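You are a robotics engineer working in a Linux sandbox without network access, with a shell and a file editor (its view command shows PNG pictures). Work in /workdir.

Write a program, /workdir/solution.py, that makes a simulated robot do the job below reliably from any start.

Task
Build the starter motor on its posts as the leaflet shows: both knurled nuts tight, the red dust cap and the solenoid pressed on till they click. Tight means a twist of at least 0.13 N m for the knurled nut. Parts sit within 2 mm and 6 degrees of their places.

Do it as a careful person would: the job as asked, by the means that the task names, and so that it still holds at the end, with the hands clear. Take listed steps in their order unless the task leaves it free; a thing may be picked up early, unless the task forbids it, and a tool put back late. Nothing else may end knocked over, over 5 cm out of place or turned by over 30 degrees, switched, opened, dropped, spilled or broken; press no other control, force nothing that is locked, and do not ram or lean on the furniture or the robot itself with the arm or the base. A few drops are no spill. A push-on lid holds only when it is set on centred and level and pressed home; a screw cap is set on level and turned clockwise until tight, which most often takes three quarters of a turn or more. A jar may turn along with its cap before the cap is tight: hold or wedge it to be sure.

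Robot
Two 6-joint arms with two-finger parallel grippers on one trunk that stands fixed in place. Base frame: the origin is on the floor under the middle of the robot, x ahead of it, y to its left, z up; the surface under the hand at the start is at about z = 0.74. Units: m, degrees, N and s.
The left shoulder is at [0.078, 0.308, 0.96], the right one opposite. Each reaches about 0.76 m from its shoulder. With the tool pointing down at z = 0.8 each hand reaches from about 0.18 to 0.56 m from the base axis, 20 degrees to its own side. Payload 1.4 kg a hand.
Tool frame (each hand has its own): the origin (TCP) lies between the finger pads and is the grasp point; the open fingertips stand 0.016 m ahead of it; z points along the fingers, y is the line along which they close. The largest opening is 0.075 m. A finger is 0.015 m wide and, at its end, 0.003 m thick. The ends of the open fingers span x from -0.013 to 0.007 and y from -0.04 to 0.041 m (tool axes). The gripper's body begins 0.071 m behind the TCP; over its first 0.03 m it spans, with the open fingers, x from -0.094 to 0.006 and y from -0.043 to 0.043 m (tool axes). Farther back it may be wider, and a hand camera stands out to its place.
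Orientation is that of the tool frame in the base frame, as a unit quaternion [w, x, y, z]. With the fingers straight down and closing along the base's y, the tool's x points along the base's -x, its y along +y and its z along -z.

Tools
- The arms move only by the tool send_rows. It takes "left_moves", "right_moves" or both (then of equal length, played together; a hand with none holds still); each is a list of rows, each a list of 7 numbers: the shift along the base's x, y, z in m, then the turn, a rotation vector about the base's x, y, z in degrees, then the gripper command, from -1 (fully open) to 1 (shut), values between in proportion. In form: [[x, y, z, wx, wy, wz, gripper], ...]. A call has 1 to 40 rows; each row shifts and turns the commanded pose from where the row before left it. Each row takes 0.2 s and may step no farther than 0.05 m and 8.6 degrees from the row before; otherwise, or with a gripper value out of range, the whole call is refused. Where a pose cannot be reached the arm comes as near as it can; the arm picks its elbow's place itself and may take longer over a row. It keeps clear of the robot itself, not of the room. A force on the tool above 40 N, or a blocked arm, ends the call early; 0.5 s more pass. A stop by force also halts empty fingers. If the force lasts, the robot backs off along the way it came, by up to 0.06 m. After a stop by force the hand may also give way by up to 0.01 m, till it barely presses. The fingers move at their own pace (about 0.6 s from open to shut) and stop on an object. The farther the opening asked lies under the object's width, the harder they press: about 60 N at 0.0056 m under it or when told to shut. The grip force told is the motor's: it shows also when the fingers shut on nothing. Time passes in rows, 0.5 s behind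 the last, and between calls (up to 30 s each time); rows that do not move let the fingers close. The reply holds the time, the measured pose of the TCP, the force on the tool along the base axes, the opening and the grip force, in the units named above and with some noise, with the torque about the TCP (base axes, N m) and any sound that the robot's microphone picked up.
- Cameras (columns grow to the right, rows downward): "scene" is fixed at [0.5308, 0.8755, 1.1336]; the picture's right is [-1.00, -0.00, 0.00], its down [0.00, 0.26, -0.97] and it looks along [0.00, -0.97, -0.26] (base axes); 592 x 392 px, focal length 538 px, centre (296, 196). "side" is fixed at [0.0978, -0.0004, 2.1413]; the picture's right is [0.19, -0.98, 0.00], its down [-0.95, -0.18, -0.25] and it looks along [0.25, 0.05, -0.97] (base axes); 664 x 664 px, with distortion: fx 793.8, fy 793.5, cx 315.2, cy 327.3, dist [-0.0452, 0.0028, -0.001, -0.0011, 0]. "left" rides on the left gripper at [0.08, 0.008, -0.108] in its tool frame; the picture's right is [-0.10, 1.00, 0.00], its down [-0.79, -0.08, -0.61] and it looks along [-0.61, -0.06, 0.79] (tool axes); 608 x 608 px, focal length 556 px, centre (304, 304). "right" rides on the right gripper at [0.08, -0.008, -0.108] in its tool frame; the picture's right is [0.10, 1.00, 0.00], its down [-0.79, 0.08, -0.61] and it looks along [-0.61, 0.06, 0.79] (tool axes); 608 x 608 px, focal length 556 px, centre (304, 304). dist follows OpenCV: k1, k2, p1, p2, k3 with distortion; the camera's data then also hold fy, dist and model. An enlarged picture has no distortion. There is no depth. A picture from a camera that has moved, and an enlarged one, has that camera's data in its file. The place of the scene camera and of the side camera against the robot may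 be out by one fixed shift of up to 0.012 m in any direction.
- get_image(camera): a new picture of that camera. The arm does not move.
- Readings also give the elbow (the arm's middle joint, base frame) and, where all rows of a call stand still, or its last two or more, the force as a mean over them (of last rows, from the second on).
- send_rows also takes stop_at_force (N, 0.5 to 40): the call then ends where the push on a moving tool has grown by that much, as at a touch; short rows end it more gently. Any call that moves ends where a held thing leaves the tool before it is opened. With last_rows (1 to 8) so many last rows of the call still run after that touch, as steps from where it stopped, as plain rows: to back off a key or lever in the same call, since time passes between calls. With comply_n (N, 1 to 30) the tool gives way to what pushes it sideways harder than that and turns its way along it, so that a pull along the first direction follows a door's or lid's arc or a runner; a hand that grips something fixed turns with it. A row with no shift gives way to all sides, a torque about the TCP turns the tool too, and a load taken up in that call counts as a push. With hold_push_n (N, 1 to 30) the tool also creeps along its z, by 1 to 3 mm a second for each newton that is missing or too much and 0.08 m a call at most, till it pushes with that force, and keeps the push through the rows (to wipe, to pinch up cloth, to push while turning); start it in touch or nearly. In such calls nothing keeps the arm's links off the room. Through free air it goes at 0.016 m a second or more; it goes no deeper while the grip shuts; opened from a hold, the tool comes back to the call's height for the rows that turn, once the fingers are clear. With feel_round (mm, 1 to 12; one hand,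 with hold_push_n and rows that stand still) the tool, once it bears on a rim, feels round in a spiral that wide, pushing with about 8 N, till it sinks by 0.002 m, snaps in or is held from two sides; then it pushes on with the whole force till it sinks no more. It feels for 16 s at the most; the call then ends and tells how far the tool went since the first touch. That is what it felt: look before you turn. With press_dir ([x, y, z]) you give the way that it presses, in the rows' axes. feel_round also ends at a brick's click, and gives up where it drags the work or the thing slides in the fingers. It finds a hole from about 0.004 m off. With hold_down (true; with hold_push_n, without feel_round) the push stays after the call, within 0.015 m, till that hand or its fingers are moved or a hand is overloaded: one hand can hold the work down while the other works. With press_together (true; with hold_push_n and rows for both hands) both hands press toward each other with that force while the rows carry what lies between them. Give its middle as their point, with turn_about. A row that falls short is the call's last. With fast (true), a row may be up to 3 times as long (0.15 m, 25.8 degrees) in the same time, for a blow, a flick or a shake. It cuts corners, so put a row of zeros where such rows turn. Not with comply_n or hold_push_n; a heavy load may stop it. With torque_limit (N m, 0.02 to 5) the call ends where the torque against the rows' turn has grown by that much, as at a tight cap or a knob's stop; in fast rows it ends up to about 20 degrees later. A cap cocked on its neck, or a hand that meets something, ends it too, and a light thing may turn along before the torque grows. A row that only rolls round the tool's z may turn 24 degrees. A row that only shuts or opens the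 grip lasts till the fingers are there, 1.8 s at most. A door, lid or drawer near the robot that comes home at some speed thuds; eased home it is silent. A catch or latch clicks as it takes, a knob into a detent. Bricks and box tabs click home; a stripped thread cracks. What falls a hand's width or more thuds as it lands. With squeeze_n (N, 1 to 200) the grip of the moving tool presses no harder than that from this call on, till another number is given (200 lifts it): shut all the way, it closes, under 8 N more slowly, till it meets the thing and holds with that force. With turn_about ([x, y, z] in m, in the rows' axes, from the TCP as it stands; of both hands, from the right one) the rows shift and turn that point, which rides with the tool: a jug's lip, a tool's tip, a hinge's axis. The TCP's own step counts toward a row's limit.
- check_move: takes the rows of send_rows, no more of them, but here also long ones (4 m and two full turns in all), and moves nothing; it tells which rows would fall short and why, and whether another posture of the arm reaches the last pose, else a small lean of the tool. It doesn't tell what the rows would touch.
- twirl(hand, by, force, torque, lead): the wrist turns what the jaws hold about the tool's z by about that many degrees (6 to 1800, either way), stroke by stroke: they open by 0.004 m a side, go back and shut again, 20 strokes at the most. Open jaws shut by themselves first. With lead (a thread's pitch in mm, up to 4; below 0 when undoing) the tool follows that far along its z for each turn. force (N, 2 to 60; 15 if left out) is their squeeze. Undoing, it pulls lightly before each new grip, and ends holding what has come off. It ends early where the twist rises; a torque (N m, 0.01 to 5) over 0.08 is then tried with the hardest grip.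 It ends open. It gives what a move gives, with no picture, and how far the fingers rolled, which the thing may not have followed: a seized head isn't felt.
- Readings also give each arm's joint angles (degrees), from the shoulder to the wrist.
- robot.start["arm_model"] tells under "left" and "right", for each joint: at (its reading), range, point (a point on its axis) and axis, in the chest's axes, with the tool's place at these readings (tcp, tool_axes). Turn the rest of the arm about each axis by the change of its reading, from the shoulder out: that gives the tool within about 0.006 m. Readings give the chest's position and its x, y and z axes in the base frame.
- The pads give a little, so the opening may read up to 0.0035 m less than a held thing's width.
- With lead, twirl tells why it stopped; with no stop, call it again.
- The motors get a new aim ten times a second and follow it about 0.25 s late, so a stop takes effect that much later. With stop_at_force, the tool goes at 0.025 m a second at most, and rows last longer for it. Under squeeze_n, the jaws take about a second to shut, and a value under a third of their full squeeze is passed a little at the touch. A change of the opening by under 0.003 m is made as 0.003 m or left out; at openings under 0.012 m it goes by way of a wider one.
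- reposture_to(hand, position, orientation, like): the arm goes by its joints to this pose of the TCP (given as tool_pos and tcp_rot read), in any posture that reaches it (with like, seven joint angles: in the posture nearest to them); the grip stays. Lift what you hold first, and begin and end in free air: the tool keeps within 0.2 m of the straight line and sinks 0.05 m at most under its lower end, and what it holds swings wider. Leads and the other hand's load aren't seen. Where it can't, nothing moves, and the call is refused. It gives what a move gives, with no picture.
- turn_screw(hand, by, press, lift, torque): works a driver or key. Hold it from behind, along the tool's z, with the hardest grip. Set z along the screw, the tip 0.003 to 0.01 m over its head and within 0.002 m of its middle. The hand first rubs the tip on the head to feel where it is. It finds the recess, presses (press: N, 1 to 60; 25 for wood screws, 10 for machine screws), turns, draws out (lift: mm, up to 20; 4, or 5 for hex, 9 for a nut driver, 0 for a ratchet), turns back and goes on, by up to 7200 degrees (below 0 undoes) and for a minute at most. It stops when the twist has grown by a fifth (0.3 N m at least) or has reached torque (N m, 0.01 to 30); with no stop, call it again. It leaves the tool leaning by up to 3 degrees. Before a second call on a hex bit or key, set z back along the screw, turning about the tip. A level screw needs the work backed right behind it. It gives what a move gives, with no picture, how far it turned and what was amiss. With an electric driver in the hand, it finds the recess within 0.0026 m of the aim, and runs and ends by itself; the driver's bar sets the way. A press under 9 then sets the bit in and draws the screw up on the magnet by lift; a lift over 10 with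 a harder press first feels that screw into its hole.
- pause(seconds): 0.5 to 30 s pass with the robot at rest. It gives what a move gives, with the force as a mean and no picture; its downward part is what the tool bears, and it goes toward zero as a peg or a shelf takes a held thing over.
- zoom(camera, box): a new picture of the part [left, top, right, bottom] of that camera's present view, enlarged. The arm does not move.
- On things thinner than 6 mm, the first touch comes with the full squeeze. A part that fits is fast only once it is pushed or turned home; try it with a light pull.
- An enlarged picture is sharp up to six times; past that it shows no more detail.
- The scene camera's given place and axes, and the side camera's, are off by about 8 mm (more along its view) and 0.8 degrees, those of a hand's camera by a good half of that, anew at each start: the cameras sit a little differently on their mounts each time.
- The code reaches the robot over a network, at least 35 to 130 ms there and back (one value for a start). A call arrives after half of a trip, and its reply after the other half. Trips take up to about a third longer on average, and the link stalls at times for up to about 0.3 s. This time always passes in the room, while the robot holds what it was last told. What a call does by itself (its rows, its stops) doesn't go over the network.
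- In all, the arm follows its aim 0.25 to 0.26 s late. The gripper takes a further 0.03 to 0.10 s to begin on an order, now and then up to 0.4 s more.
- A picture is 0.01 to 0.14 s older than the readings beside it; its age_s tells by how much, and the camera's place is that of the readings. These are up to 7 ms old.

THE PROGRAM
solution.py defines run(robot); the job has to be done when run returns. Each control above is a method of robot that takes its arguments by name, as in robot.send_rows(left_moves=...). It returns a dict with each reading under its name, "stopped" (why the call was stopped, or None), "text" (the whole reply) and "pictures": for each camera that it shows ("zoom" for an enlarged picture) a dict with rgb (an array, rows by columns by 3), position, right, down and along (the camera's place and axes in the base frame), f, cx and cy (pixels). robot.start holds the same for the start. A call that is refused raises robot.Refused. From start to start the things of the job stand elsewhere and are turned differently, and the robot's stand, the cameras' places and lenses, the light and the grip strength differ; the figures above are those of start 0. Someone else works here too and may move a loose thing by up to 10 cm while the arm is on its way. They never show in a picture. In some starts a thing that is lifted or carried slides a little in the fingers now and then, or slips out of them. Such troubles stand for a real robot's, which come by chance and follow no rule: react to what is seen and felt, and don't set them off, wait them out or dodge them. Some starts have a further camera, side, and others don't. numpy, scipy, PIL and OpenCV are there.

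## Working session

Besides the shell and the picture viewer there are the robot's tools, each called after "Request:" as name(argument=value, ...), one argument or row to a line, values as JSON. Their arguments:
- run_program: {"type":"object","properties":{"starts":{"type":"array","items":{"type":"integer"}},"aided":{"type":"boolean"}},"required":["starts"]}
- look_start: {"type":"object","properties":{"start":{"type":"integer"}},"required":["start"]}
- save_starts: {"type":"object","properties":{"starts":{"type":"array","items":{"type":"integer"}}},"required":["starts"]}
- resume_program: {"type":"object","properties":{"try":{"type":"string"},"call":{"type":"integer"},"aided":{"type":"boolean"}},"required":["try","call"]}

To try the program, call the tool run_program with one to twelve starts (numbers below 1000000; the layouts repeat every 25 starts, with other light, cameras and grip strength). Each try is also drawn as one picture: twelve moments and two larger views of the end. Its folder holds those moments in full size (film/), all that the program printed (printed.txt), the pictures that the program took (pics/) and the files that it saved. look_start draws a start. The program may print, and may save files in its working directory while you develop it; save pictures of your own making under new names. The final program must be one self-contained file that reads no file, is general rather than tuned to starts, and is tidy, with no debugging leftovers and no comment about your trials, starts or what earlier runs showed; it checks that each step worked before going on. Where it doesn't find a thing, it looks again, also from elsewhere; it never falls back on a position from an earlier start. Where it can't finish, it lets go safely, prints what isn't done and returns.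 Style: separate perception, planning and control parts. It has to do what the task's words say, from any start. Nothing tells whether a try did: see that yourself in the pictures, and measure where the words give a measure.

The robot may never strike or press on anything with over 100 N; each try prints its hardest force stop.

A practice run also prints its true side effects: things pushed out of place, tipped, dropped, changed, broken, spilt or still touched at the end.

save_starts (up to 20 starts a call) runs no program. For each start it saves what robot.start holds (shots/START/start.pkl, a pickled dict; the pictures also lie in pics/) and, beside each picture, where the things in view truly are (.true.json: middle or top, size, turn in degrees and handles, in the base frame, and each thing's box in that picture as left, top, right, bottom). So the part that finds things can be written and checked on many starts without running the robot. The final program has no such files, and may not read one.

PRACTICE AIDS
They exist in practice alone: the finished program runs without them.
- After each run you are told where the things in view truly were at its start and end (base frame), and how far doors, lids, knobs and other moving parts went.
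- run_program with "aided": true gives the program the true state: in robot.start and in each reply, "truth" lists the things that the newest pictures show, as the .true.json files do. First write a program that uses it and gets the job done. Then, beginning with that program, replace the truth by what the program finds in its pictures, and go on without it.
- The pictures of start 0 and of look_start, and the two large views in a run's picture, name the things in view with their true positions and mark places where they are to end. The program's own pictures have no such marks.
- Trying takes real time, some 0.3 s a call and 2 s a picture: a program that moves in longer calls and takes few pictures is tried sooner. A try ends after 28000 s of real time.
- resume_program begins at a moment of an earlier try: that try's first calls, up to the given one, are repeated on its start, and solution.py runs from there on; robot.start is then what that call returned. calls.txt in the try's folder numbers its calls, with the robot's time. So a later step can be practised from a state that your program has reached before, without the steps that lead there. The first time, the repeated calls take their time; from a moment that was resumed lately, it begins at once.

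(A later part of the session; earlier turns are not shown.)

```bash
cd /workdir; cat src/d_parts.py src/p_job.py src/m_mover.py
```

```text
from c_solids import *
from collections import namedtuple

BOARD_THICKNESS = 12 * MM
BOARD_HALF, BOARD_MIDDLE = np.array([0.15, 0.275]), np.array([24.7, -14.85, -0.8]) * MM
STUD, SEAT, PIN_CIRCLE = 38.0, -58.0, 13.7
FULL_OPENING = 75 * MM
FINGER_SECTIONS = np.array([(16, 5.4, -5.45, 2.7), (5.5, 5.6, -14.9, 4.35), (-14.5, 7.4, -28.9, 6.55),
                            (-36, 7.4, -51.4, 15.6), (-51.5, 7.4, -77.4, 22), (-71, 7.4, -96, 25)])


def finger_shape(side):
    """A finger in the tool frame, its pad at y = 0. Each section gives z, front x, back x and thickness."""
    outlines = [[(front, 0, z), (front, side * thick, z), (back, side * thick, z), (back, 0, z)]
                for z, front, back, thick in FINGER_SECTIONS]
    return Shape([Block(a, b, "black") for a, b in zip(outlines, outlines[1:])])


FINGERS = {side: finger_shape(side) for side in (-1, 1)}
GRIPPER_BODY = Shape([box(-95, 7, -46, 46, -91, -67, "black"), box(-93, -73, -16, 16, -112, -91, "black"),
                      Tube(29, -195, -91, "black", at=(-44, 0))])
CAMERA_BODY = Shape([box(-20, 76, -12, 12, -131, -119, "black"),
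                     Block(*([(x, y, z) for x, z in ((89, -105), (104, -120), (85, -139), (70, -124))]
                             for y in (-22, 22)), "black")])


def gripper_bodies(tool, width):
    return [(FINGERS[side], tool @ pose(p=EY * side * width / 2)) for side in (-1, 1)] + [(GRIPPER_BODY, tool)]


def housing_shape():
    """The housing on its posts. Its frame is the bench frame: z up from the board along the motor's axis."""
    slot, seat_slot, seat = (-90, 27), (90, 45), (0, SEAT)
    solids = [Tube(32, 53, 63, "steel", 26.25, (0.4, 0.5, 0, 1.2), notch=slot),
              Tube(32, 43, 53, "steel", 19.75, (0.5, 0.4), notch=slot),
              Tube(26.25, 43, 54, "steel", 18.55, (0, 0, 0, 1.2), notch=slot),
              Tube(22.4, 7.6, 43, "steel", 18.55, (1,)), Tube(18.55, 7.6, 11, "steel", 5.5),
              Tube(23, 54, 63, "steel", 11.35, (0.4, 0.4, 0, 1.2), at=seat, notch=seat_slot),
              Tube(23, 43, 54, "steel", 5.6, (0.5, 0.4), at=seat, notch=seat_slot),
              Tube(9.9, -0.8, 43, "black", at=(0, -64))]
    for k in (-1, 1):
        post = (k * 53, 0)
        solids += [Tube(2.9, 54, 170, "steel", bevels=(0, 1), at=(k * STUD, 0)), Tube(9.9, -0.8, 43, "black", at=post),
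                   Tube(10.95, 43, 54, "steel", 5.4, (0.4, 0.4), at=post),
                   Tube(5, 43, 56, "steel", bevels=(0, 1), at=post),
                   box(k * 30, k * 46, -9.05, 9.05, 43, 54, "steel"), box(k * 6.6, k * 15.5, -41, -28, 43, 62.7, "steel")]
    return Shape(solids, slot=SLOT)


SLOT = box(-6.55, 6.55, -56, -16, 45, 63.5, "steel")
HOUSING = housing_shape()
BOARD_TOP = Shape([box(-150, 150, -275, 275, -1.2, -1, "board").placed(pose(p=BOARD_MIDDLE))])

# A place to grip: its width and extent along the part's axis (mm), where its middle lies in the tool's x and y
# (mm), and the turns about the part's axis at which it exists (None: all round).
Hold = namedtuple("Hold", "width z0 z1 at turns", defaults=((0, 0), None))


class Kind:
    """A kind of part. period is the turn after which it looks the same (0: any); flips: the same upside down."""

    def __init__(self, name, solids, holds, grams, period=0, flips=False, squeeze=40, stands=True, lying_tilt=90):
        self.name, self.shape, self.holds = name, Shape(solids), holds
        self.grams, self.period, self.flips, self.squeeze = grams, period, flips, squeeze
        self.stands, self.lying_tilt = stands, lying_tilt
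        self.height = self.shape.skin[:, 2].max()


def fork_solids():
    solids = [box(-12, 31.5, -4, 4, 0, 4.3, "white"), box(-0.25, 7.3, -6.1, 6.1, 4.3, 16, "white"),
              prism([(-11.8, 8.2), (-11.8, -8.2), (-15.7, -3.65), (-15.7, 3.65)], 0, 4.3, "white")]
    for k in (-1, 1):
        solids += [prism([(-31.5, k * 15.1), (-19.5, k * 15.1), (-22.7, k * 11.6), (-31.5, k * 11.6)], 0, 4.3, "white"),
                   prism([(-19.5, k * 15.1), (-11.8, k * 8.2), (-15.7, k * 3.65), (-22.7, k * 11.6)], 0, 4.3, "white")]
    return solids


def walls(width, z0, z1, radius):
    return [Hold(width, z0, z1, (0, k * radius)) for k in (-1, 1)]


QUARTERS, THIRDS = (0, 90, 180, 270), (0, 120, 240)
PINION = Kind("pinion drive", [Tube(13, 0, 14, "dark", 5.3, rough=1.2), Tube(18, 14, 34, "brass", 5.3, (0.4, 0.4)),
                               Tube(11, 34, 42, "dark", 5.25, (0, 0.3, 0, 1.5))],
              [Hold(22, 34, 42), Hold(36, 14, 34)], 180)
FORK = Kind("shift fork", fork_solids(),
            [Hold(7.55, 4.3, 16, (0, -3.5), (90,)), Hold(7.55, 4.3, 16, (0, 3.5), (270,)),
             Hold(12.2, 4.3, 16, (3.5, 0), (0,)), Hold(12.2, 4.3, 16, (-3.5, 0), (180,))], 5, period=360,
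            lying_tilt=0)
RING = Kind("ring gear", [Tube(26, 0, 3.2, "blue", 5.3, (1.2, 0, 0, 1.5)), Tube(26, 3.2, 20, "blue", 22.2, (0, 0.4, 0, 1)),
                          Tube(22.2, 3.2, 16, "blue", 21.4, rough=0.5)], [Hold(52, 1.5, 20), *walls(3.8, 5, 20, 24.1)], 55)
CARRIER = Kind("planet carrier", [Tube(5, 0, 56, "steel", bevels=(1,)), Tube(18.7, 56, 59, "steel", bevels=(0.3, 0.3))]
               + [Tube(2.2, 59, 67, "steel", bevels=(0, 0.6), at=heading(a)[:2] * PIN_CIRCLE) for a in THIRDS],
               [Hold(37.4, 56, 59), Hold(10, 1, 56)], 50, period=120, stands=False, lying_tilt=76)
PLANET = Kind("planet gear", [Tube(8.5, 0, 8, "dark", 2.68, rough=0.4)], [Hold(16, 0, 8)], 10, flips=True, squeeze=25)
COVER = Kind("gear cover plate", [Tube(22, 0, 3, "brass", 5.5, (1,)), Tube(26, 3, 5, "brass", 5.5, (0.3, 0.3)),
                                  Tube(10, 5, 13, "brass", 5.5, (0, 0.3, 0, 1.5))], [Hold(20, 5, 13)], 80,
             lying_tilt=0)
ARMATURE = Kind("armature", [Tube(5.3, 0, 9, "dark", rough=0.5), Tube(5, 9, 24.5, "steel"),
                             Tube(18.7, 24.5, 32, "copper", rough=0.5), Tube(21.2, 32, 64, "dark", rough=0.4),
                             Tube(18.7, 64, 71, "copper", rough=0.5), Tube(12.3, 71, 87, "copper", rough=0.3),
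                             Tube(4, 87, 102, "steel", bevels=(0, 1.2))],
                [Hold(24.6, 71, 87), Hold(42.4, 32, 64), Hold(8, 87, 101)], 480, squeeze=60, stands=False)
LABEL = Label(30.1, 31.3, 51.6, 180, 50)
FRAME = Kind("field frame", [Tube(30, 0, 80, "black", 26.36, (0.4, 0.4, 1.2, 1.2)),
                             Tube(26.36, 14, 66, "black", 22.2, (0, 0, 1.2, 1.2)), LABEL],
             [Hold(60, 0, 80), *walls(3.64, 66, 80, 28.2)], 460, period=360, squeeze=60)
BRUSH_PLATE = Kind("brush plate", [Tube(26, 0, 3, "brown", 13.2, (1,)), Tube(30, 3, 5.3, "brown", 13.2, (0.3, 0.3))]
                   + [box(14.6, 23.6, -5, 5, 5.3, 14, "gold", yaw=a) for a in QUARTERS]
                   + [box(12.8, 14.6, -3.7, 3.7, 7.5, 13, "black", yaw=a) for a in QUARTERS],
                   [Hold(47.2, 5.3, 14, turns=QUARTERS), Hold(60, 3, 5.3)], 30, period=90, lying_tilt=0)
BRACKET = Kind("end bracket", [Tube(30, 0, 10, "steel", 26.5, (0.4, 0.3)), Tube(30, 10, 14, "steel", 4.26, (0.3, 0.4)),
                               Tube(10, 14, 24, "steel", 4.26, (0, 0.4))]
               + [Tube(8, 7, 14, "steel", 3.4, (0.3, 0.3), at=(k * STUD, 0), notch=(90 + 90 * k, 40)) for k in (-1, 1)]
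               + [box(k * 28, k * 33, -6.5, 6.5, 7, 14, "steel") for k in (-1, 1)],
               [Hold(20, 14, 24), Hold(60, 0, 14)], 90, period=180, lying_tilt=0)
CAP = Kind("dust cap", [Tube(13, 0, 9.5, "red", 10, (0.3, 0.2)), Tube(13, 9.5, 12, "red", 0, (0.2, 1))],
           [Hold(26, 0, 11)], 5, squeeze=20)
NUT = Kind("knurled nut", [Tube(6.8, 0, 1.2, "gold", 3.3, (0, 0, 1.1)), Tube(8.85, 1.2, 12, "gold", 3.2, rough=0.25)],
           [Hold(18, 1, 12)], 15, squeeze=25)
PLUNGER = Kind("solenoid plunger", [Tube(11, 0, 34, "steel", bevels=(0.5, 1.3)), Tube(4, 34, 45, "steel", bevels=(0, 1.2))],
               [Hold(22, 0, 33), Hold(8, 34, 44)], 60)
SPRING = Kind("return spring", [Tube(6.2, 0, 20.6, "dark", 5, rough=0.3)], [Hold(12.6, 0, 20.6)], 5, flips=True, squeeze=15)
SOLENOID = Kind("solenoid", [Tube(21, 0, 48, "brass", 11.3, (0.4, 0.4, 2)), Tube(20, 48, 62, "black", 0, (0, 1.8))]
                + [prism([heading(a)[:2] * 6.8 + (k * 10, 0) for a in range(0, 360, 60)], 62, 65.5, "copper") for k in (-1, 1)]
                + [Tube(3.3, 65.5, 73, "copper", at=(k * 10, 0)) for k in (-1, 1)], [Hold(42, 0, 48)], 300, period=180, squeeze=60)
HOLDERS = Shape([Tube(13.7, -0.8, top, "white", 5.5, (0, 0.5, 0, 0.8), at=at) for at, top in (((133.2, -80.3), 40.7), ((124.5, 120.1), 20.7))])
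LEAFLET = Shape([Block(*([(x + dx, y, z) for x, y, z in ((0, -210, 2), (0, 210, 2), (149, 210, 259), (149, -210, 259))]
                         for dx in (4, 0)), "white")])
KINDS = (PINION, FORK, RING, CARRIER, PLANET, COVER, ARMATURE, FRAME, BRUSH_PLATE, BRACKET, CAP, NUT, PLUNGER, SPRING,
         SOLENOID)

# A tight spot on a part's way down: the height of its foot there, the height on the part that meets the spot, the
# play (all mm), and whether the spot belongs to the step's base rather than to the housing.
Gate = namedtuple("Gate", "height lead play on_base", defaults=(False,))
# A step of the leaflet. seat: x, y, z (mm) and turn of the part in the bench frame. slide: how far above its seat
# the part is guided well enough to be let go. base: an earlier part, with play of its own, that this one goes onto.
# tilts: how the tool may lean against the part's axis.
ANY_TILT = -180, 180
Step = namedtuple("Step", "kind seat gates slide base tilts", defaults=(None, ANY_TILT))
STEPS = [Step(PINION, (0, 0, 11, 0), [Gate(40, 14, 1.7)], 22),
         Step(FORK, (0, -27.3, 46, -90), [Gate(58.7, 4, 0.9)], 8),
         Step(RING, (0, 0, 54, 0), [Gate(63, 0, 2.0)], 4),
         Step(CARRIER, (0, 0, 3, 0), [Gate(57.2, 0, 2.2)], 36),
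         *[Step(PLANET, (*heading(a)[:2] * PIN_CIRCLE, 62, 0), [Gate(74, 0, 1.5, True), Gate(70, 0, 0.9, True)], 10, CARRIER,
                (-45, -10)) for a in THIRDS],
         Step(COVER, (0, 0, 71, 0), [Gate(74, 0, 1.8)], 0),
         Step(ARMATURE, (0, 0, 62, 0), [Gate(84, 0, 1.6)], 0),
         Step(FRAME, (0, 0, 63, 0), [Gate(170, 0, 4), Gate(112, 14, 2.2, True), Gate(76, 0, 1.5)], 4, ARMATURE),
         Step(BRUSH_PLATE, (0, 0, 140, 45), [Gate(170, 0, 4), Gate(149, 0, 1.0, True)], 0, ARMATURE),
         Step(BRACKET, (0, 0, 145, 0), [Gate(163, 7, 1.3)], 4),
         Step(CAP, (0, 0, 160, 0), [Gate(169, 0, 1.0)], 0),
         *[Step(NUT, (k * STUD, 0, 159, 0), [Gate(170, 0, 1.2)], 0) for k in (1, -1)],
         Step(PLUNGER, (0, SEAT, 54, 0), [Gate(63, 0, 1.7)], 3),
         Step(SPRING, (0, SEAT, 88.7, 0), [Gate(99.7, 0, 1.9, True)], 4, PLUNGER),
         Step(SOLENOID, (0, SEAT, 63, 0), [Gate(110, 0, 4, True), Gate(88, 0, 2.5, True)], 0, PLUNGER)]


def seat_pose(step):
    return pose(turn(EZ, step.seat[3]), np.array(step.seat[:3]) * MM)
from o_insertion import *


def blue_board(view):
    """The middle of the board as a fixed camera shows it."""
    xs, ys = np.meshgrid(np.arange(0.1, 0.8, 0.004), np.arange(-0.45, 0.5, 0.004), indexing="ij")
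    pixels = view.project(np.dstack([xs, ys, 0 * xs + 0.752])).astype(np.float32)
    top = cv2.remap(view.rgb, pixels[..., 0], pixels[..., 1], cv2.INTER_LINEAR).astype(float) + 10
    blue = ((top[..., 2] / top[..., 0] > 1.25) & (top[..., 1] > 55)).astype(np.float32)
    cover = cv2.GaussianBlur(cv2.blur(blue, (137, 75), borderType=cv2.BORDER_CONSTANT), (0, 0), 3)
    k = np.unravel_index(cover.argmax(), cover.shape)
    return np.array([xs[k], ys[k], 0.752])


def housing_from_afar(view, near):
    starts = []
    for yaw in range(0, 360, 10):
        T = pose(turn(EZ, yaw), near)
        merit, shift = slide_search(HOUSING, T, view, 70, grain=1.5, most=200)
        starts.append((merit, slid(T, view, shift, apply(T, HOUSING.middle))))
    starts.sort(key=lambda start: -start[0])
    return max((fit_pose(HOUSING, T, [view], stiffness(40, (1, 1, 8)), slack=5) for _, T in starts[:4]),
               key=lambda fit: fit.score)


class Job:
    def __init__(self, robot):
        self.robot = robot
        self.calibration = Calibration(robot.start)
        self.world = World(self.calibration.bench())
        self.rig = Rig(robot, self.calibration)
        self.sight = Sight(robot, self.rig, self.calibration, self.world)
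        self.mover = Mover(self.rig, self.calibration, self.world)

    def calibrate(self):
        scene = view_of(self.robot.start["pictures"]["scene"])
        board = blue_board(scene)
        self.calibration.guess_bench(housing_from_afar(scene, board).T)
        self.world.bench, self.world.board = self.calibration.bench(), board[:2]
        self.world.fixtures = [(Shape([box(-300, 450, -500, 500, 100, 130, "black")]), self.world.bench)]
        for hand in HANDS:
            self.sight.learn_fingers(hand, self.robot.start["pictures"][hand])
        reach = 80
        for hand in HANDS:
            self.mover.park(other(hand))
            for azimuth, elevation in ((-10, 55), (-60, 70), (-35, 40)):
                wanted = heading(azimuth * SIDE[hand]) * math.cos(math.radians(elevation)) - EZ * math.sin(math.radians(elevation))
                self.mover.look_from(hand, apply(self.world.bench, [[0, -0.015, 0.07]]), (0.3, 0.34),
                                     lambda lines: np.linalg.norm(lines - wanted * 0.3, axis=1) * 15)
                view = self.sight.picture(hand)
                if self.sight.learn_housing(view, reach):
                    reach = 30
                self.sight.learn_fingers(hand, dict(rgb=view.rgb, f=view.f, cx=view.centre[0], cy=view.centre[1]))
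                self.world.bench = self.calibration.bench()
        self.world.fixtures = []

    def holder(self):
        return next((hand for hand in HANDS if self.rig.arms[hand].load), None)

    def advance(self, step, direct):
        """Takes a part one move nearer to its seat. Returns views of the seat if that move has put it there."""
        hand = self.holder()
        if hand:
            sources = [InHand(hand, self.rig.arms[hand].load)]
        else:
            sources = [Site(self.world, thing, thing.T) for thing in self.world.loose if thing.kind is step.kind]
        transfer, cost = min((next_transfer(self.world, source, step, direct) for source in sources), key=lambda plan: plan[1])
        if transfer is None:
            raise Stuck(f"there is no way to grip the {step.kind.name}")
        note("==", kind=step.kind.name, hand=transfer.hand, cost=round(cost, 1), tilt=transfer.target.grips.tilt[transfer.give.index], lift=transfer.give.lift, direct=bool(transfer.target.step))
        if not hand:
            Picking(self, transfer).run()
        if transfer.target.step is None:
            return SettingDown(self, transfer).run()
        return INSERTIONS.get(step.kind, Insertion)(self, transfer).run()

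    def check_seat(self, step, views):
        seat = self.world.seat(step)
        if step.kind is NUT:
            seat = shifted(seat, EZ * (NutInsertion.THREAD - step.seat[2]) * MM)
        fit = self.sight.measure_seated(step.kind, seat, views)
        note("after", views, [(step.kind.shape, fit.seen_at), (self.world.motor_shape(), [self.world.bench] * 2)], fit=fit,
             moved=motion_between(seat, fit.T, seat[:3, 3]), anchors=[v.anchor_score for v in views])
        T = fit.T if step.kind in LOOSELY_SEATED and fit.score > 0.45 else seat
        self.world.built.append(Thing(step.kind, inv(self.world.bench) @ T))
        return True

    def build(self, step):
        failures = 0
        for _ in range(8):
            try:
                views = self.advance(step, direct=failures < 2 or not self.holder())
                if views and self.check_seat(step, views):
                    return
                failures = 0
            except Stuck as trouble:
                note("TROUBLE", trouble=trouble)
                failures += bool(self.holder())
                if isinstance(trouble, (Dropped, Missing)):
                    raise
                for hand in HANDS:
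                    self.mover.back_out(hand)
        raise Stuck(f"the {step.kind.name} could not be put in its place")
from l_survey import *

PARKED = {hand: pose(leaning_tool(10 * SIDE[hand], 10), (0.3, 0.42 * SIDE[hand], 1.04)) for hand in HANDS}


class Mover:
    """Takes the arms through free air."""

    def __init__(self, rig, calibration, world):
        self.rig, self.calibration, self.world = rig, calibration, world

    def traveller(self, hand, opening=None, sweep=()):
        """sweep lists poses that the other hand is going to take."""
        arm, rival = self.rig.arms[hand], other(hand)
        balls = [arm_balls(rival, q) for q in [self.rig.joints(rival), *(solve_joints(rival, sweep)[0] if len(sweep) else ())]]
        return Traveller(self.world, hand, arm.width if opening is None else opening, arm.load and arm.load.body,
                         tuple(map(np.concatenate, zip(*balls))))

    def set_opening(self, hand, opening):
        """Opens or shuts an empty hand, after lifting it to where there is room for that."""
        rig = self.rig
        if abs(rig.arms[hand].width - opening) > 2 * MM:
            traveller, here = self.traveller(hand), rig.joints(hand)
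            widths = sorted((rig.arms[hand].width, opening))
            for joints in [here] + [traveller.lifted(here, up) for up in (0.03, 0.06, 0.1, 0.15)]:
                if traveller.obstacles.clearance(arm_chain(hand, joints)[0][None], *widths)[0] > 7 * MM:
                    break
            if joints is not here:
                self.go(hand, joints)
            rig.set_opening(hand, opening)

    def park(self, hand):
        if gap(self.rig.tool(hand), PARKED[hand])[0] > 0.03:
            self.go(hand, solve_joints(hand, PARKED[hand])[0][0], make_room=False)

    def go(self, hand, joints, opening=None, make_room=True):
        """Takes an arm to some joint angles, parking the other if that is in the way."""
        if opening is not None:
            self.set_opening(hand, opening)
        traveller = self.traveller(hand)
        crowded = make_room and traveller.arm_gap(joints) < ARM_MARGIN + 30 * MM
        path = None if crowded else traveller.path(self.rig.joints(hand), joints)
        if path is None and make_room:
            self.park(other(hand))
            path = self.traveller(hand).path(self.rig.joints(hand), joints)
        if path is None:
            raise Stuck("there is no clear way")
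        self.rig.travel({hand: path[0]}, path[1] * (0.6 if self.rig.arms[hand].load else 1))

    def go_to(self, hand, tool, opening=None):
        joints, margin = solve_joints(hand, tool)
        if margin[0] < -3:
            raise Stuck("a pose is out of reach")
        self.go(hand, np.clip(joints[0], JOINT_LOW + 3, JOINT_HIGH - 3), opening)

    def make_room(self, hand, sweep):
        """Parks the other arm if it is near any of some poses that a hand is going to take."""
        traveller = self.traveller(hand)
        if min(map(traveller.arm_gap, solve_joints(hand, sweep)[0])) < ARM_MARGIN + 10 * MM:
            self.park(other(hand))

    def look_from(self, hand, points, distances, preference, occluders=(), sweep=()):
        """Takes a hand's camera to where it sees some points. Tells whether there is such a place."""
        choices = looking_tools(self.calibration.mount(hand), distances)
        joints = best_viewpoint(self.traveller(hand, FULL_OPENING, sweep), choices, points, occluders, preference,
                                self.rig.joints(hand))
        if joints is None:
            return False
        self.go(hand, joints, FULL_OPENING, make_room=False)
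        return True

    def watch(self, hand, points, tool, sweep):
        """Brings the other hand's camera to where it sees some points from the side while a hand works at them."""
        own = unit(points.mean(0) - apply(tool, self.calibration.mount(hand)[:3, 3]))

        def preference(lines):
            length = np.linalg.norm(lines, axis=1)
            return 1.5 * (lines @ own / length) ** 2 + 1.5 * np.abs(lines[:, 2] / length + 0.55) + 4 * length

        occluders = gripper_bodies(tool, self.rig.arms[hand].width) + [(CAMERA_BODY, tool)] + self.world.motor()
        try:
            if self.look_from(other(hand), points, (0.22, 0.26, 0.31, 0.37), preference, occluders, sweep):
                return [hand, other(hand)]
        except Stuck:
            self.back_out(other(hand))
        self.make_room(hand, sweep)
        return [hand]

    def back_out(self, hand):
        """Takes a hand back into free air after something has gone wrong."""
        rig, arm = self.rig, self.rig.arms[hand]
        arm.push, points, arm.exit = 0.0, arm.exit, []
        if not points and self.traveller(hand).room(rig.tool(hand)[None])[0] < 6 * MM:
            points = [rig.tool(hand)[:3, 3] + EZ * 0.04]
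        for point in points:
            try:
                rig.go_straight(hand, pose(rig.tool(hand)[:3, :3], point), 0.008, rest=1)
            except Dropped:
                raise
            except Stuck:
                continue
```

```bash
cd /workdir; cat src/n_handling.py src/o_insertion.py
```

```text
from m_mover import *


class Missing(Stuck):
    """A part is not where it was last seen."""

    def __init__(self, thing):
        super().__init__(f"the {thing.kind.name} is not where it was")
        self.thing = thing


class Skill:
    """Something that one hand does in the course of a transfer."""

    def __init__(self, job, hand):
        self.rig, self.sight, self.mover, self.world = job.rig, job.sight, job.mover, job.world
        self.hand, self.arm = hand, job.rig.arms[hand]

    @property
    def tool(self):
        return self.rig.tool(self.hand)

    def release(self, opening, way):
        self.arm.exit = [self.tool[:3, 3] + way]
        self.rig.let_go(self.hand, opening)
        self.rig.go_straight(self.hand, raised(self.tool, way), 0.012)
        self.arm.exit = []


class Picking(Skill):
    """Takes up a loose part."""

    def __init__(self, job, transfer):
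        super().__init__(job, transfer.hand)
        self.site, self.take, self.thing = transfer.source, transfer.take, transfer.source.thing
        self.grip = self.site.grips.tools[self.take.index]

    @property
    def goal(self):
        return self.thing.T @ self.grip

    def locate(self):
        """Measures the part from where the hand's camera is."""
        thing = self.thing
        view = self.sight.picture(self.hand, thing.middle, thing.kind.shape.radius + 15 * MM)
        fit = self.sight.measure_thing(thing, view, 10)
        note("locate", [view], [(thing.kind.shape, fit.seen_at)], fit=fit, moved=motion_between(thing.T, fit.T, thing.middle))
        if fit.score < 0.4:
            raise Missing(thing)
        thing.T, self.arm.fix = fit.T, fit.T @ inv(fit.seen_at[0])

    def inspect(self):
        thing, skin = self.thing, self.thing.kind.shape.skin

        def preference(lines):
            length = np.linalg.norm(lines, axis=1)
            return 4 * length + np.abs(lines[:, 2] / length + 0.75)

        if not self.mover.look_from(self.hand, apply(thing.T, skin[::len(skin) // 20 + 1]), (0.18, 0.23, 0.3), preference,
                                    self.world.bodies(without=thing)):
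            raise Stuck(f"the {thing.kind.name} can't be seen")
        self.locate()

    def approach(self):
        """Brings the open hand to the start of its way in, measuring the part from as near as it can."""
        hand, take = self.hand, self.take
        nearer = [raised(self.goal, unit(take.way) * d) for d in np.arange(min(np.linalg.norm(take.way), 0.05), 0.012, -0.005)]
        shares = [self.sight.would_show(hand, tool, take.opening, self.thing) for tool in nearer]
        self.mover.make_room(hand, [self.goal, raised(self.goal, take.way)])
        if max(shares) < 0.5:
            self.inspect()
        self.mover.go_to(hand, raised(self.goal, take.way), take.opening)
        self.arm.exit = [self.tool[:3, 3]]
        if max(shares) >= 0.5:
            lookout = next(tool for tool, share in zip(nearer, shares) if share > max(shares) - 0.1)
            if gap(lookout, self.tool)[0] > 8 * MM:
                self.rig.go_straight(hand, lookout, 0.02, rest=1, free=True)
            self.locate()
        distance, angle = gap(self.goal, self.site.tools[take.index])
        if distance > 9 * MM or angle > 12:
            raise Stuck(f"the {self.thing.kind.name} lies otherwise than was planned for")

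    def feel_ground(self):
        """Sets the open fingertips lightly on the ground round the part, to learn how high the hand truly is."""
        rig, hand, arm = self.rig, self.hand, self.arm
        spot = self.thing.middle - EZ * self.thing.kind.height / 2

        def over_ground(tool):
            return apply(tool, gripper_points(np.array([arm.width]))[0])[:, 2].min() - spot[2]

        sink = jacobian(hand, rig.joints(hand), spot)[2, 1]
        rig.go_straight(hand, raised(self.goal, -EZ * (over_ground(self.goal) + 3 * MM)), 0.006, rest=1)
        for _ in range(4):
            before = over_ground(self.tool)
            rig.step_joints(hand, SHOULDER_JOINT * 3 * MM / -sink, rest=1)
            error = over_ground(self.tool)
            note("touch", before=before / MM, error=error / MM, strain=arm.strain)
            if before - error < 0.7 * MM and arm.strain[1] > 0.25:
                break
        line = spot - apply(self.tool, self.rig.calibration.mount(hand)[:3, 3])
        arm.fix = shifted(arm.fix, line / -line[2] * np.clip(error + 0.2 * MM, -3.5 * MM, 3.5 * MM))
        rig.go_straight(hand, self.goal, 0.006, rest=2, free=True)

    def run(self):
        rig, hand, arm, thing, take, grips = self.rig, self.hand, self.arm, self.thing, self.take, self.site.grips
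        self.approach()
        rig.go_straight(hand, raised(self.goal, unit(take.way) * 4 * MM), 0.015, rest=2, free=True)
        if grips.shallow[take.index]:
            self.feel_ground()
        tolerances = (1.0, 1.0, 0.4, 3, 3, 4) if grips.shallow[take.index] else (1.3, 1.3, 1.0, 2, 2, 3)
        rig.settle(hand, self.goal, EZ * 13 * MM, tolerances, 7)
        note("at grip", miss=motion_between(self.tool, self.goal, self.goal[:3, 3]))
        rig.shut(hand, thing.kind.squeeze)
        note("shut", width=arm.width, miss=motion_between(self.tool, self.goal, self.goal[:3, 3]))
        width = grips.width[take.index]
        if abs(arm.width - width + 1.2 * MM) > 3.5 * MM or arm.width < 0.4 * width:
            self.release(take.opening, take.way)
            raise Stuck(f"the grip has missed the {thing.kind.name}")
        held = inv(self.tool) @ thing.T
        arm.hold(Load(thing.kind, shifted(held, EY * (inv(self.grip) - held)[1, 3]), grips, take.index))
        self.world.loose.remove(thing)
        lifted = raised(self.tool, EZ * self.site.headroom())
        arm.exit = [lifted[:3, 3], lifted[:3, 3] + take.carry]
        rig.go_straight(hand, lifted, 0.008)
        rig.go_straight(hand, raised(lifted, take.carry), 0.015)
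        arm.exit = []


class Placing(Skill):
    """Puts down what a hand holds."""

    def __init__(self, job, transfer):
        super().__init__(job, transfer.hand)
        self.site, self.give, self.load = transfer.target, transfer.give, self.arm.load
        self.planned = self.site.tools[self.give.index]
        if self.load.kind.flips and (self.planned @ self.load.T)[:3, 2] @ self.site.T[:3, 2] < 0:
            self.load.T = self.load.T @ pose(turn(EX, 180), EZ * self.load.kind.height)

    def tool_for(self, T):
        """The tool pose that has the part at a pose, turned about its axis as near as it can be to the plan."""
        tools = T @ spins(np.arange(0, 360, self.load.kind.period or 2)) @ inv(self.load.T)
        return tools[np.einsum("nij,ij->n", tools[:, :3, :3], self.planned[:3, :3]).argmax()]


class SettingDown(Placing):
    """Sets a part down on the board, to be gripped anew."""

    def run(self):
        rig, hand, arm, give = self.rig, self.hand, self.arm, self.give
        goal = self.tool_for(self.site.T)
        above = raised(goal, EZ * self.site.headroom())
        self.mover.make_room(hand, [goal, raised(above, give.carry)])
        self.mover.go_to(hand, raised(above, give.carry))
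        arm.exit = [above[:3, 3], self.tool[:3, 3]]
        rig.go_straight(hand, above, 0.012, rest=2, free=True)
        rig.settle(hand, above, self.load.middle, (4, 4, 3, 1.5, 1.5, 5), 2)
        rig.go_straight(hand, raised(goal, -EZ * 2 * MM), 0.004, rest=1)
        sink = jacobian(hand, rig.joints(hand), apply(goal, self.load.middle))[2, 1]
        for _ in range(5):
            before = self.tool[2, 3]
            rig.step_joints(hand, SHOULDER_JOINT * 3 * MM / -sink, rest=1)
            note("set", over=(self.tool[2, 3] - goal[2, 3]) / MM, strain=arm.strain)
            if before - self.tool[2, 3] < MM and arm.strain[1] > 0.25:
                break
        T = self.tool @ self.load.T
        self.world.loose.append(Thing(self.load.kind, shifted(T, EZ * (self.site.T[2, 3] - T[2, 3]))))
        self.release(give.opening, give.way)
from n_handling import *


class Insertion(Placing):
    """Takes a held part down onto its seat, watched by both hands' cameras. Heights are in mm above the board."""

    def __init__(self, job, transfer):
        super().__init__(job, transfer)
        self.step = self.site.step
        self.gate = self.step.gates[0]
        self.last = self.step.seat[2] + self.give.lift / MM
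        self.watchers, self.steady = [self.hand], False

    @property
    def seat(self):
        """The seat, right under the middle of the tight spot that is next."""
        drift = self.world.drift(self.step, self.gate.height + self.gate.lead)
        return shifted(self.world.bench @ seat_pose(self.step), drift * self.gate.on_base)

    def tool_at(self, height):
        return raised(self.tool_for(self.seat), EZ * (height - self.step.seat[2]) * MM)

    def offset(self, lead=0):
        """Where a point on the part's axis is: its miss across, and the height of the foot."""
        point = apply(inv(self.seat) @ self.tool @ self.load.T, EZ * lead * MM) / MM
        return point + EZ * (self.step.seat[2] - lead)

    @property
    def height(self):
        return self.offset()[2]

    def point(self, height):
        return self.seat[:3, 3] + EZ * (height - self.step.seat[2]) * MM

    def look(self, height):
        """Measures the part against the motor."""
        views, load = self.sight.motor_views(self.watchers, self.point(height)), self.load
        fit = self.sight.measure_load(self.hand, views, self.steady)
        if self.step.base:
            self.sight.measure_built(self.world.built_part(self.step.base), views)
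        note("load", views, [(load.kind.shape, fit.seen_at), (self.world.motor_shape(), [self.world.bench] * 2)], fit=fit,
             anchors=np.array([v.anchor_score for v in views]), moved=motion_between(self.tool @ load.T, fit.T, fit.T[:3, 3]))
        if not any(view.anchored for view in views):
            raise Stuck("the motor can't be made out")
        if fit.score > 0.35:
            load.T, load.score, self.steady = inv(self.tool) @ fit.T, fit.score, True

    def check_way(self):
        """Makes sure that the hand still has room on the way down, with the part lying in it as it does."""
        tools = np.array([self.tool_at(height) for height in np.linspace(self.gate.height + 3, self.last, 5)])
        width = self.load.width
        if self.site.others.clearance(tools, width, width, enough=MM).min() < -1.2 * MM or solve_joints(self.hand, tools)[1].min() < 1.5:
            raise Stuck(f"the {self.load.kind.name} has shifted in the hand")

    def align(self, above, aside):
        """Brings the part to a height over the next tight spot, so placed that the shoulder alone will swing it in."""
        height, lead, play, _ = self.gate
        rig, hand, dropped = self.rig, self.hand, self.last > height + 1
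        if self.height > above + 10:
            rig.go_straight(hand, self.tool_at(above + 5), 0.008, rest=2, free=True)
        across = max((0.45 if dropped else 0.55) * play, 0.35)
        tolerances = across, across, min(above - height - 1, 1.6), 2.0, 2.0, 1.5 if self.step.kind.period else 10
        for attempt in range(4 if dropped else 3):
            self.look(height + lead)
            self.check_way()
            sink = jacobian(hand, rig.joints(hand), self.point(height + lead))[:3, 1]
            goal = raised(self.tool_at(above), (sink / sink[2] * [1, 1, 0] * (above - height) * (not dropped) + aside) * MM)
            point = apply(self.load.T, EZ * lead * MM)
            note("miss", miss=rig.miss(hand, goal, point, tolerances) * in_metres(tolerances), foot=self.offset(lead))
            if rig.is_within(hand, goal, point, np.multiply(tolerances, 1.25 + 0.15 * attempt)):
                break
            rig.settle(hand, goal, point, tolerances, 7 if dropped else 5)

    def swing_down(self, depth, strain=0.7):
        """Lowers the part with the shoulder alone, until it is at a depth or bears on something."""
        rig, arm = self.rig, self.arm
        for _ in range(5):
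            sink = jacobian(self.hand, rig.joints(self.hand), self.point(self.height))[2, 1]
            if self.height < depth + 1 or (arm.way[1] > 0 and arm.strain[1] > strain):
                break
            rig.step_joints(self.hand, SHOULDER_JOINT * min(self.height - depth, 6) * MM / -sink, rest=1)
            note("swing", foot=self.offset(), strain=arm.strain)
        return self.height < depth + 1.4

    def wiggle(self, push, radius):
        """Bears down lightly and circles about the seat's axis."""
        self.arm.push, centre = push, self.tool_at(self.height)
        circle = [raised(centre, heading(a) * radius * MM * min(a / 270, 1, (900 - a) / 180)) for a in range(45, 901, 45)]
        self.rig.follow(self.hand, circle, rest=1)
        self.arm.push = 0.0
        note("wiggle", foot=self.offset(), strain=self.arm.strain)

    def enter(self, gate, depth):
        """Takes the part through a tight spot, feeling round for it where it does not go in at once."""
        self.gate = gate
        above = max(np.clip(self.height, gate.height + 2, gate.height + 3), self.last)
        for attempt, aside in enumerate((0 * EX, 0 * EX, EY, -EY, -EX, EX)):
            self.align(above, aside * gate.play)
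            if self.last > gate.height + 1 or self.goes_in(depth, attempt):
                return
            self.rig.go_straight(self.hand, self.tool_at(above + 1), 0.004, rest=1)
            self.steady = False
        raise Stuck(f"the {self.load.kind.name} does not go in")

    def goes_in(self, depth, attempt):
        if not self.swing_down(depth):
            self.wiggle(min(1.5 + attempt, 4), min(2 + 0.7 * attempt, 4))
        return self.height < depth + 1.4

    def lower(self):
        """Lets the part down where it is guided."""
        if self.last >= self.step.gates[-1].height - 2.5:
            return
        enough = self.last + (2.5 if self.give.lift else 1.0)
        if self.height > enough + 3:
            self.rig.go_straight(self.hand, self.tool_at(self.last), 0.005, rest=1)
            note("down", foot=self.offset(), strain=self.arm.strain)
        for push in (1.5, 3):
            if self.height > enough and not self.swing_down(enough - 1.5):
                self.wiggle(push, 1.5)
        if self.height > max(self.last, self.step.seat[2] + self.step.slide) + 3.5:
            raise Stuck(f"the {self.load.kind.name} does not go down")

    def approach(self):
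        hand, kind, first = self.hand, self.step.kind, self.gate.height
        hover, lowest = self.tool_at(first + 12), self.tool_at(self.last)
        sweep = np.array([raised(hover, self.give.carry), hover, lowest, raised(lowest, self.give.way)])
        self.mover.go_to(hand, sweep[0])
        self.mover.make_room(hand, sweep[:2])
        self.arm.exit = [tool[:3, 3] for tool in sweep[1::-1]]
        self.rig.go_straight(hand, hover, 0.012, rest=2, free=True)
        points = [heading(a) * kind.shape.girth + EZ * z for a in range(0, 360, 45) for z in (0.003, kind.height / 2)]
        self.watchers = self.mover.watch(hand, self.point(first + 3) + np.array(points), self.tool_at(first + 3), sweep)

    def run(self):
        """Returns views of the seat after the hand has left it."""
        step = self.step
        self.approach()
        for gate, floor in zip(step.gates, [gate.height + 2 for gate in step.gates[1:]] + [self.last]):
            if self.height > gate.height - 1 and self.last < gate.height + 4:
                self.enter(gate, max(gate.height - 3.5, floor, self.last))
        self.lower()
        self.release(self.give.opening, self.give.way)
        return self.sight.motor_views(self.watchers, self.point(step.seat[2] + step.kind.height / MM))


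class PlanetInsertion(Insertion):
    """A planet is taken down until it has caught its pin, or as far as the ring's rim lets the fingers go."""

    def __init__(self, job, transfer):
        super().__init__(job, transfer)
        self.rim, self.pin = (gate.height for gate in self.step.gates)
        self.last = self.pin - 2

    def check_way(self):
        if self.fingertips() < 0 or gap(self.tool_at(self.last), raised(self.planned, EZ * (self.last - self.step.seat[2]) * MM))[1] > 14:
            raise Stuck("the planet gear has shifted in the hand")

    def fingertips(self):
        return apply(inv(self.load.T), gripper_points(np.array([self.arm.width]))[0])[:, 2].min() / MM

    def goes_in(self, depth, attempt):
        if self.swing_down(depth, strain=0.45):
            return True
        note("tips", tips=self.fingertips())
        if self.gate.height > self.pin or self.rim - self.fingertips() < self.pin - 1.2:
            return False
        self.look(self.pin)
        return math.hypot(*self.offset()[:2]) < 0.55 + 0.1 * attempt


class PressFit(Insertion):
    """A part that is pressed on till it clicks."""

    def goes_in(self, depth, attempt):
        if not self.swing_down(depth):
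            self.wiggle(2 + attempt / 2, 2)
        return self.height < max(self.gate.height - 1.5, depth + 1.4)

    def lower(self):
        rig, hand, arm, seat = self.rig, self.hand, self.arm, self.step.seat[2]
        rig.heard = ""
        if self.height > seat + 10:
            rig.go_straight(hand, self.tool_at(seat + 6), 0.005, rest=1)
            note("down", foot=self.offset(), strain=arm.strain)
        self.swing_down(seat)
        if self.height > seat + 5:
            self.wiggle(3, 1.5)
        for push in range(3, 37, 3):
            before = self.offset()
            if "snap" in rig.heard:
                break
            if push == 18:
                rig.play({hand: [arm.aim]}, squeeze_n=max(self.load.kind.squeeze, 40))
            arm.push = push
            rig.play({hand: [arm.aim]}, pace=0.2, rest=1)
            note("press", push=push, foot=self.offset(), strain=arm.strain, F=rig.reply[hand + "_wrist_force"], heard=rig.heard)
            if np.linalg.norm(self.offset() - before) > 9 or math.hypot(*self.offset()[:2]) > 4 + 0.15 * push:
                break
        arm.push = 0.0
        rig.play({hand: [arm.aim]}, pace=0.3, rest=1)
        if "snap" not in rig.heard:
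            self.look(seat + 5)
            if self.height > seat + 0.7:
                raise Stuck(f"the {self.load.kind.name} has not clicked")


class NutInsertion(Insertion):
    """A nut is set on the end of its stud, where the thread begins."""

    THREAD = 164.5

    def goes_in(self, depth, attempt):
        if not self.swing_down(self.THREAD):
            self.wiggle(min(1.5 + attempt, 4), min(1.5 + 0.7 * attempt, 4))
        return self.height < self.THREAD + 2

    def lower(self):
        pass


INSERTIONS = {PLANET: PlanetInsertion, CAP: PressFit, SOLENOID: PressFit, NUT: NutInsertion}


class Tightening(Skill):
    """Turns a nut down its stud, in strokes about the stud's axis. Heights are in mm above the nut's seat."""

    PITCH, CLEAR, TIGHT = 1.0, 0.15, 0.18

    def __init__(self, job, step, nut):
        self.seat, self.nut = job.world.seat(step), nut
        self.axis = np.r_[self.seat[:2, 3], job.world.board_top]
        plan = best_stroke(job.world, self.axis, nut)
        if plan is None:
            raise Stuck("there is no way to turn the nut")
        hand, self.stroke, self.entry = plan
        super().__init__(job, hand)
        self.watchers, self.height, self.at = [hand], 0.0, self.entry

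    def tools(self, rows, lift=0.0):
        return raised(self.stroke[rows], np.multiply.outer(self.height + lift, EZ * MM))

    def look(self):
        views = self.sight.motor_views(self.watchers, apply(self.world.bench, self.nut.middle), without=self.nut)
        fit = self.sight.measure_nut(self.nut, views)
        note("nut", views, [(NUT.shape, fit.seen_at)], fit=fit, moved=motion_between(self.seat, fit.T, self.seat[:3, 3]), anchors=np.array([v.anchor_score for v in views]))
        if fit.score > 0.5 and any(view.anchored for view in views):
            self.height = (fit.T[2, 3] - self.seat[2, 3]) / MM
            self.nut.T = inv(self.world.bench) @ shifted(self.seat, EZ * self.height * MM)

    def swing(self, to, lift=0.0, **options):
        """Turns the hand to a pose of the stroke, rising on the way by lift."""
        if to != self.at:
            rows = [*range(self.at, to, 4 if to > self.at else -4)[1:], to]
            self.rig.follow(self.hand, self.tools(rows, lift * (np.array(rows) != to)), pace=3.0, fast=True, rest=1, **options)
            self.at = to

    def take_hold(self, squeeze):
        self.swing(0, lift=3, free=True)
        self.rig.settle(self.hand, self.tools(0), EZ * 12 * MM, (2.2, 2.2, 1.3, 3, 3, 5), 4)
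        self.rig.shut(self.hand, squeeze)
        if abs(self.arm.width - 16.6 * MM) > 2 * MM:
            raise Stuck("the grip has missed the nut")

    def turn(self, rows):
        """Turns the nut on by some poses of the stroke. Tells the twist there, beyond that of a nut that runs free."""
        to = min(self.at + rows, len(self.stroke) - 1)
        self.height -= (to - self.at) * STROKE_STEP / 360 * self.PITCH
        self.swing(to)
        twist = self.rig.reply[self.hand + "_torque"][2]
        note("turn", at=to, h=round(self.height, 2), w=self.arm.width, T=twist, s6=round(self.arm.strain[5], 2), heard=self.rig.heard)
        return twist - np.median(self.arm.free_twists or [0.04])

    def let_go(self, look):
        self.rig.let_go(self.hand, NUT_OPENING)
        if look:
            self.swing(0, lift=3, free=True)
            self.look()

    def approach(self):
        above = raised(self.stroke[self.entry], EZ * NUT_HEADROOM)
        sweep = np.r_[self.stroke[::6], self.stroke[-1:], above[None]]
        self.mover.make_room(self.hand, sweep)
        self.mover.go_to(self.hand, above, NUT_OPENING)
        points = self.seat[:3, 3] + np.array([heading(a) * 10 + EZ * z for a in range(0, 360, 45) for z in (2, 11)]) * MM
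        self.watchers = self.mover.watch(self.hand, points, self.stroke[0], sweep)
        self.look()
        self.rig.settle(self.hand, above, EZ * 12 * MM, (2.5, 2.5, 5, 3, 3, 5), 3)
        self.arm.exit = [above[:3, 3]]
        self.rig.go_straight(self.hand, self.tools(self.entry), 0.012, rest=2, free=True)

    def run_down(self):
        """Spins the nut in whole strokes with a light grip, until it is just clear of its seat."""
        seen = self.height
        for stroke in range(48):
            rows = int((self.height - self.CLEAR) / self.PITCH * 360 / STROKE_STEP)
            if rows < 12:
                return
            self.take_hold(10 + 5 * (stroke // 16))
            self.turn(rows)
            self.arm.free_twists.append(self.rig.reply[self.hand + "_torque"][2])
            look = stroke % 4 == 3 or rows <= self.at
            self.let_go(look)
            if stroke % 12 == 11:
                if self.height > seen - 0.5:
                    break
                seen = self.height
        raise Stuck("the nut does not run down its stud")

    def pull_tight(self):
        """Turns the nut in short steps until the twist has risen, and then on until the jaws have slipped round it."""
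        for stroke in range(8):
            self.take_hold(32 + 7 * (stroke // 3))
            twists = []
            while self.at < len(self.stroke) - 1 and max(twists[:-3], default=0) < self.TIGHT:
                twists.append(self.turn(3))
            self.let_go(look=True)
            if max(twists[:-2], default=0) >= self.TIGHT and self.height < 0.8:
                return
        raise Stuck("the nut does not get tight")

    def run(self, tight):
        self.approach()
        self.run_down()
        if tight:
            self.pull_tight()
        self.swing(self.entry, lift=3, free=True)
        self.rig.go_straight(self.hand, raised(self.stroke[self.entry], EZ * NUT_HEADROOM), 0.012)
        self.arm.exit = []
```

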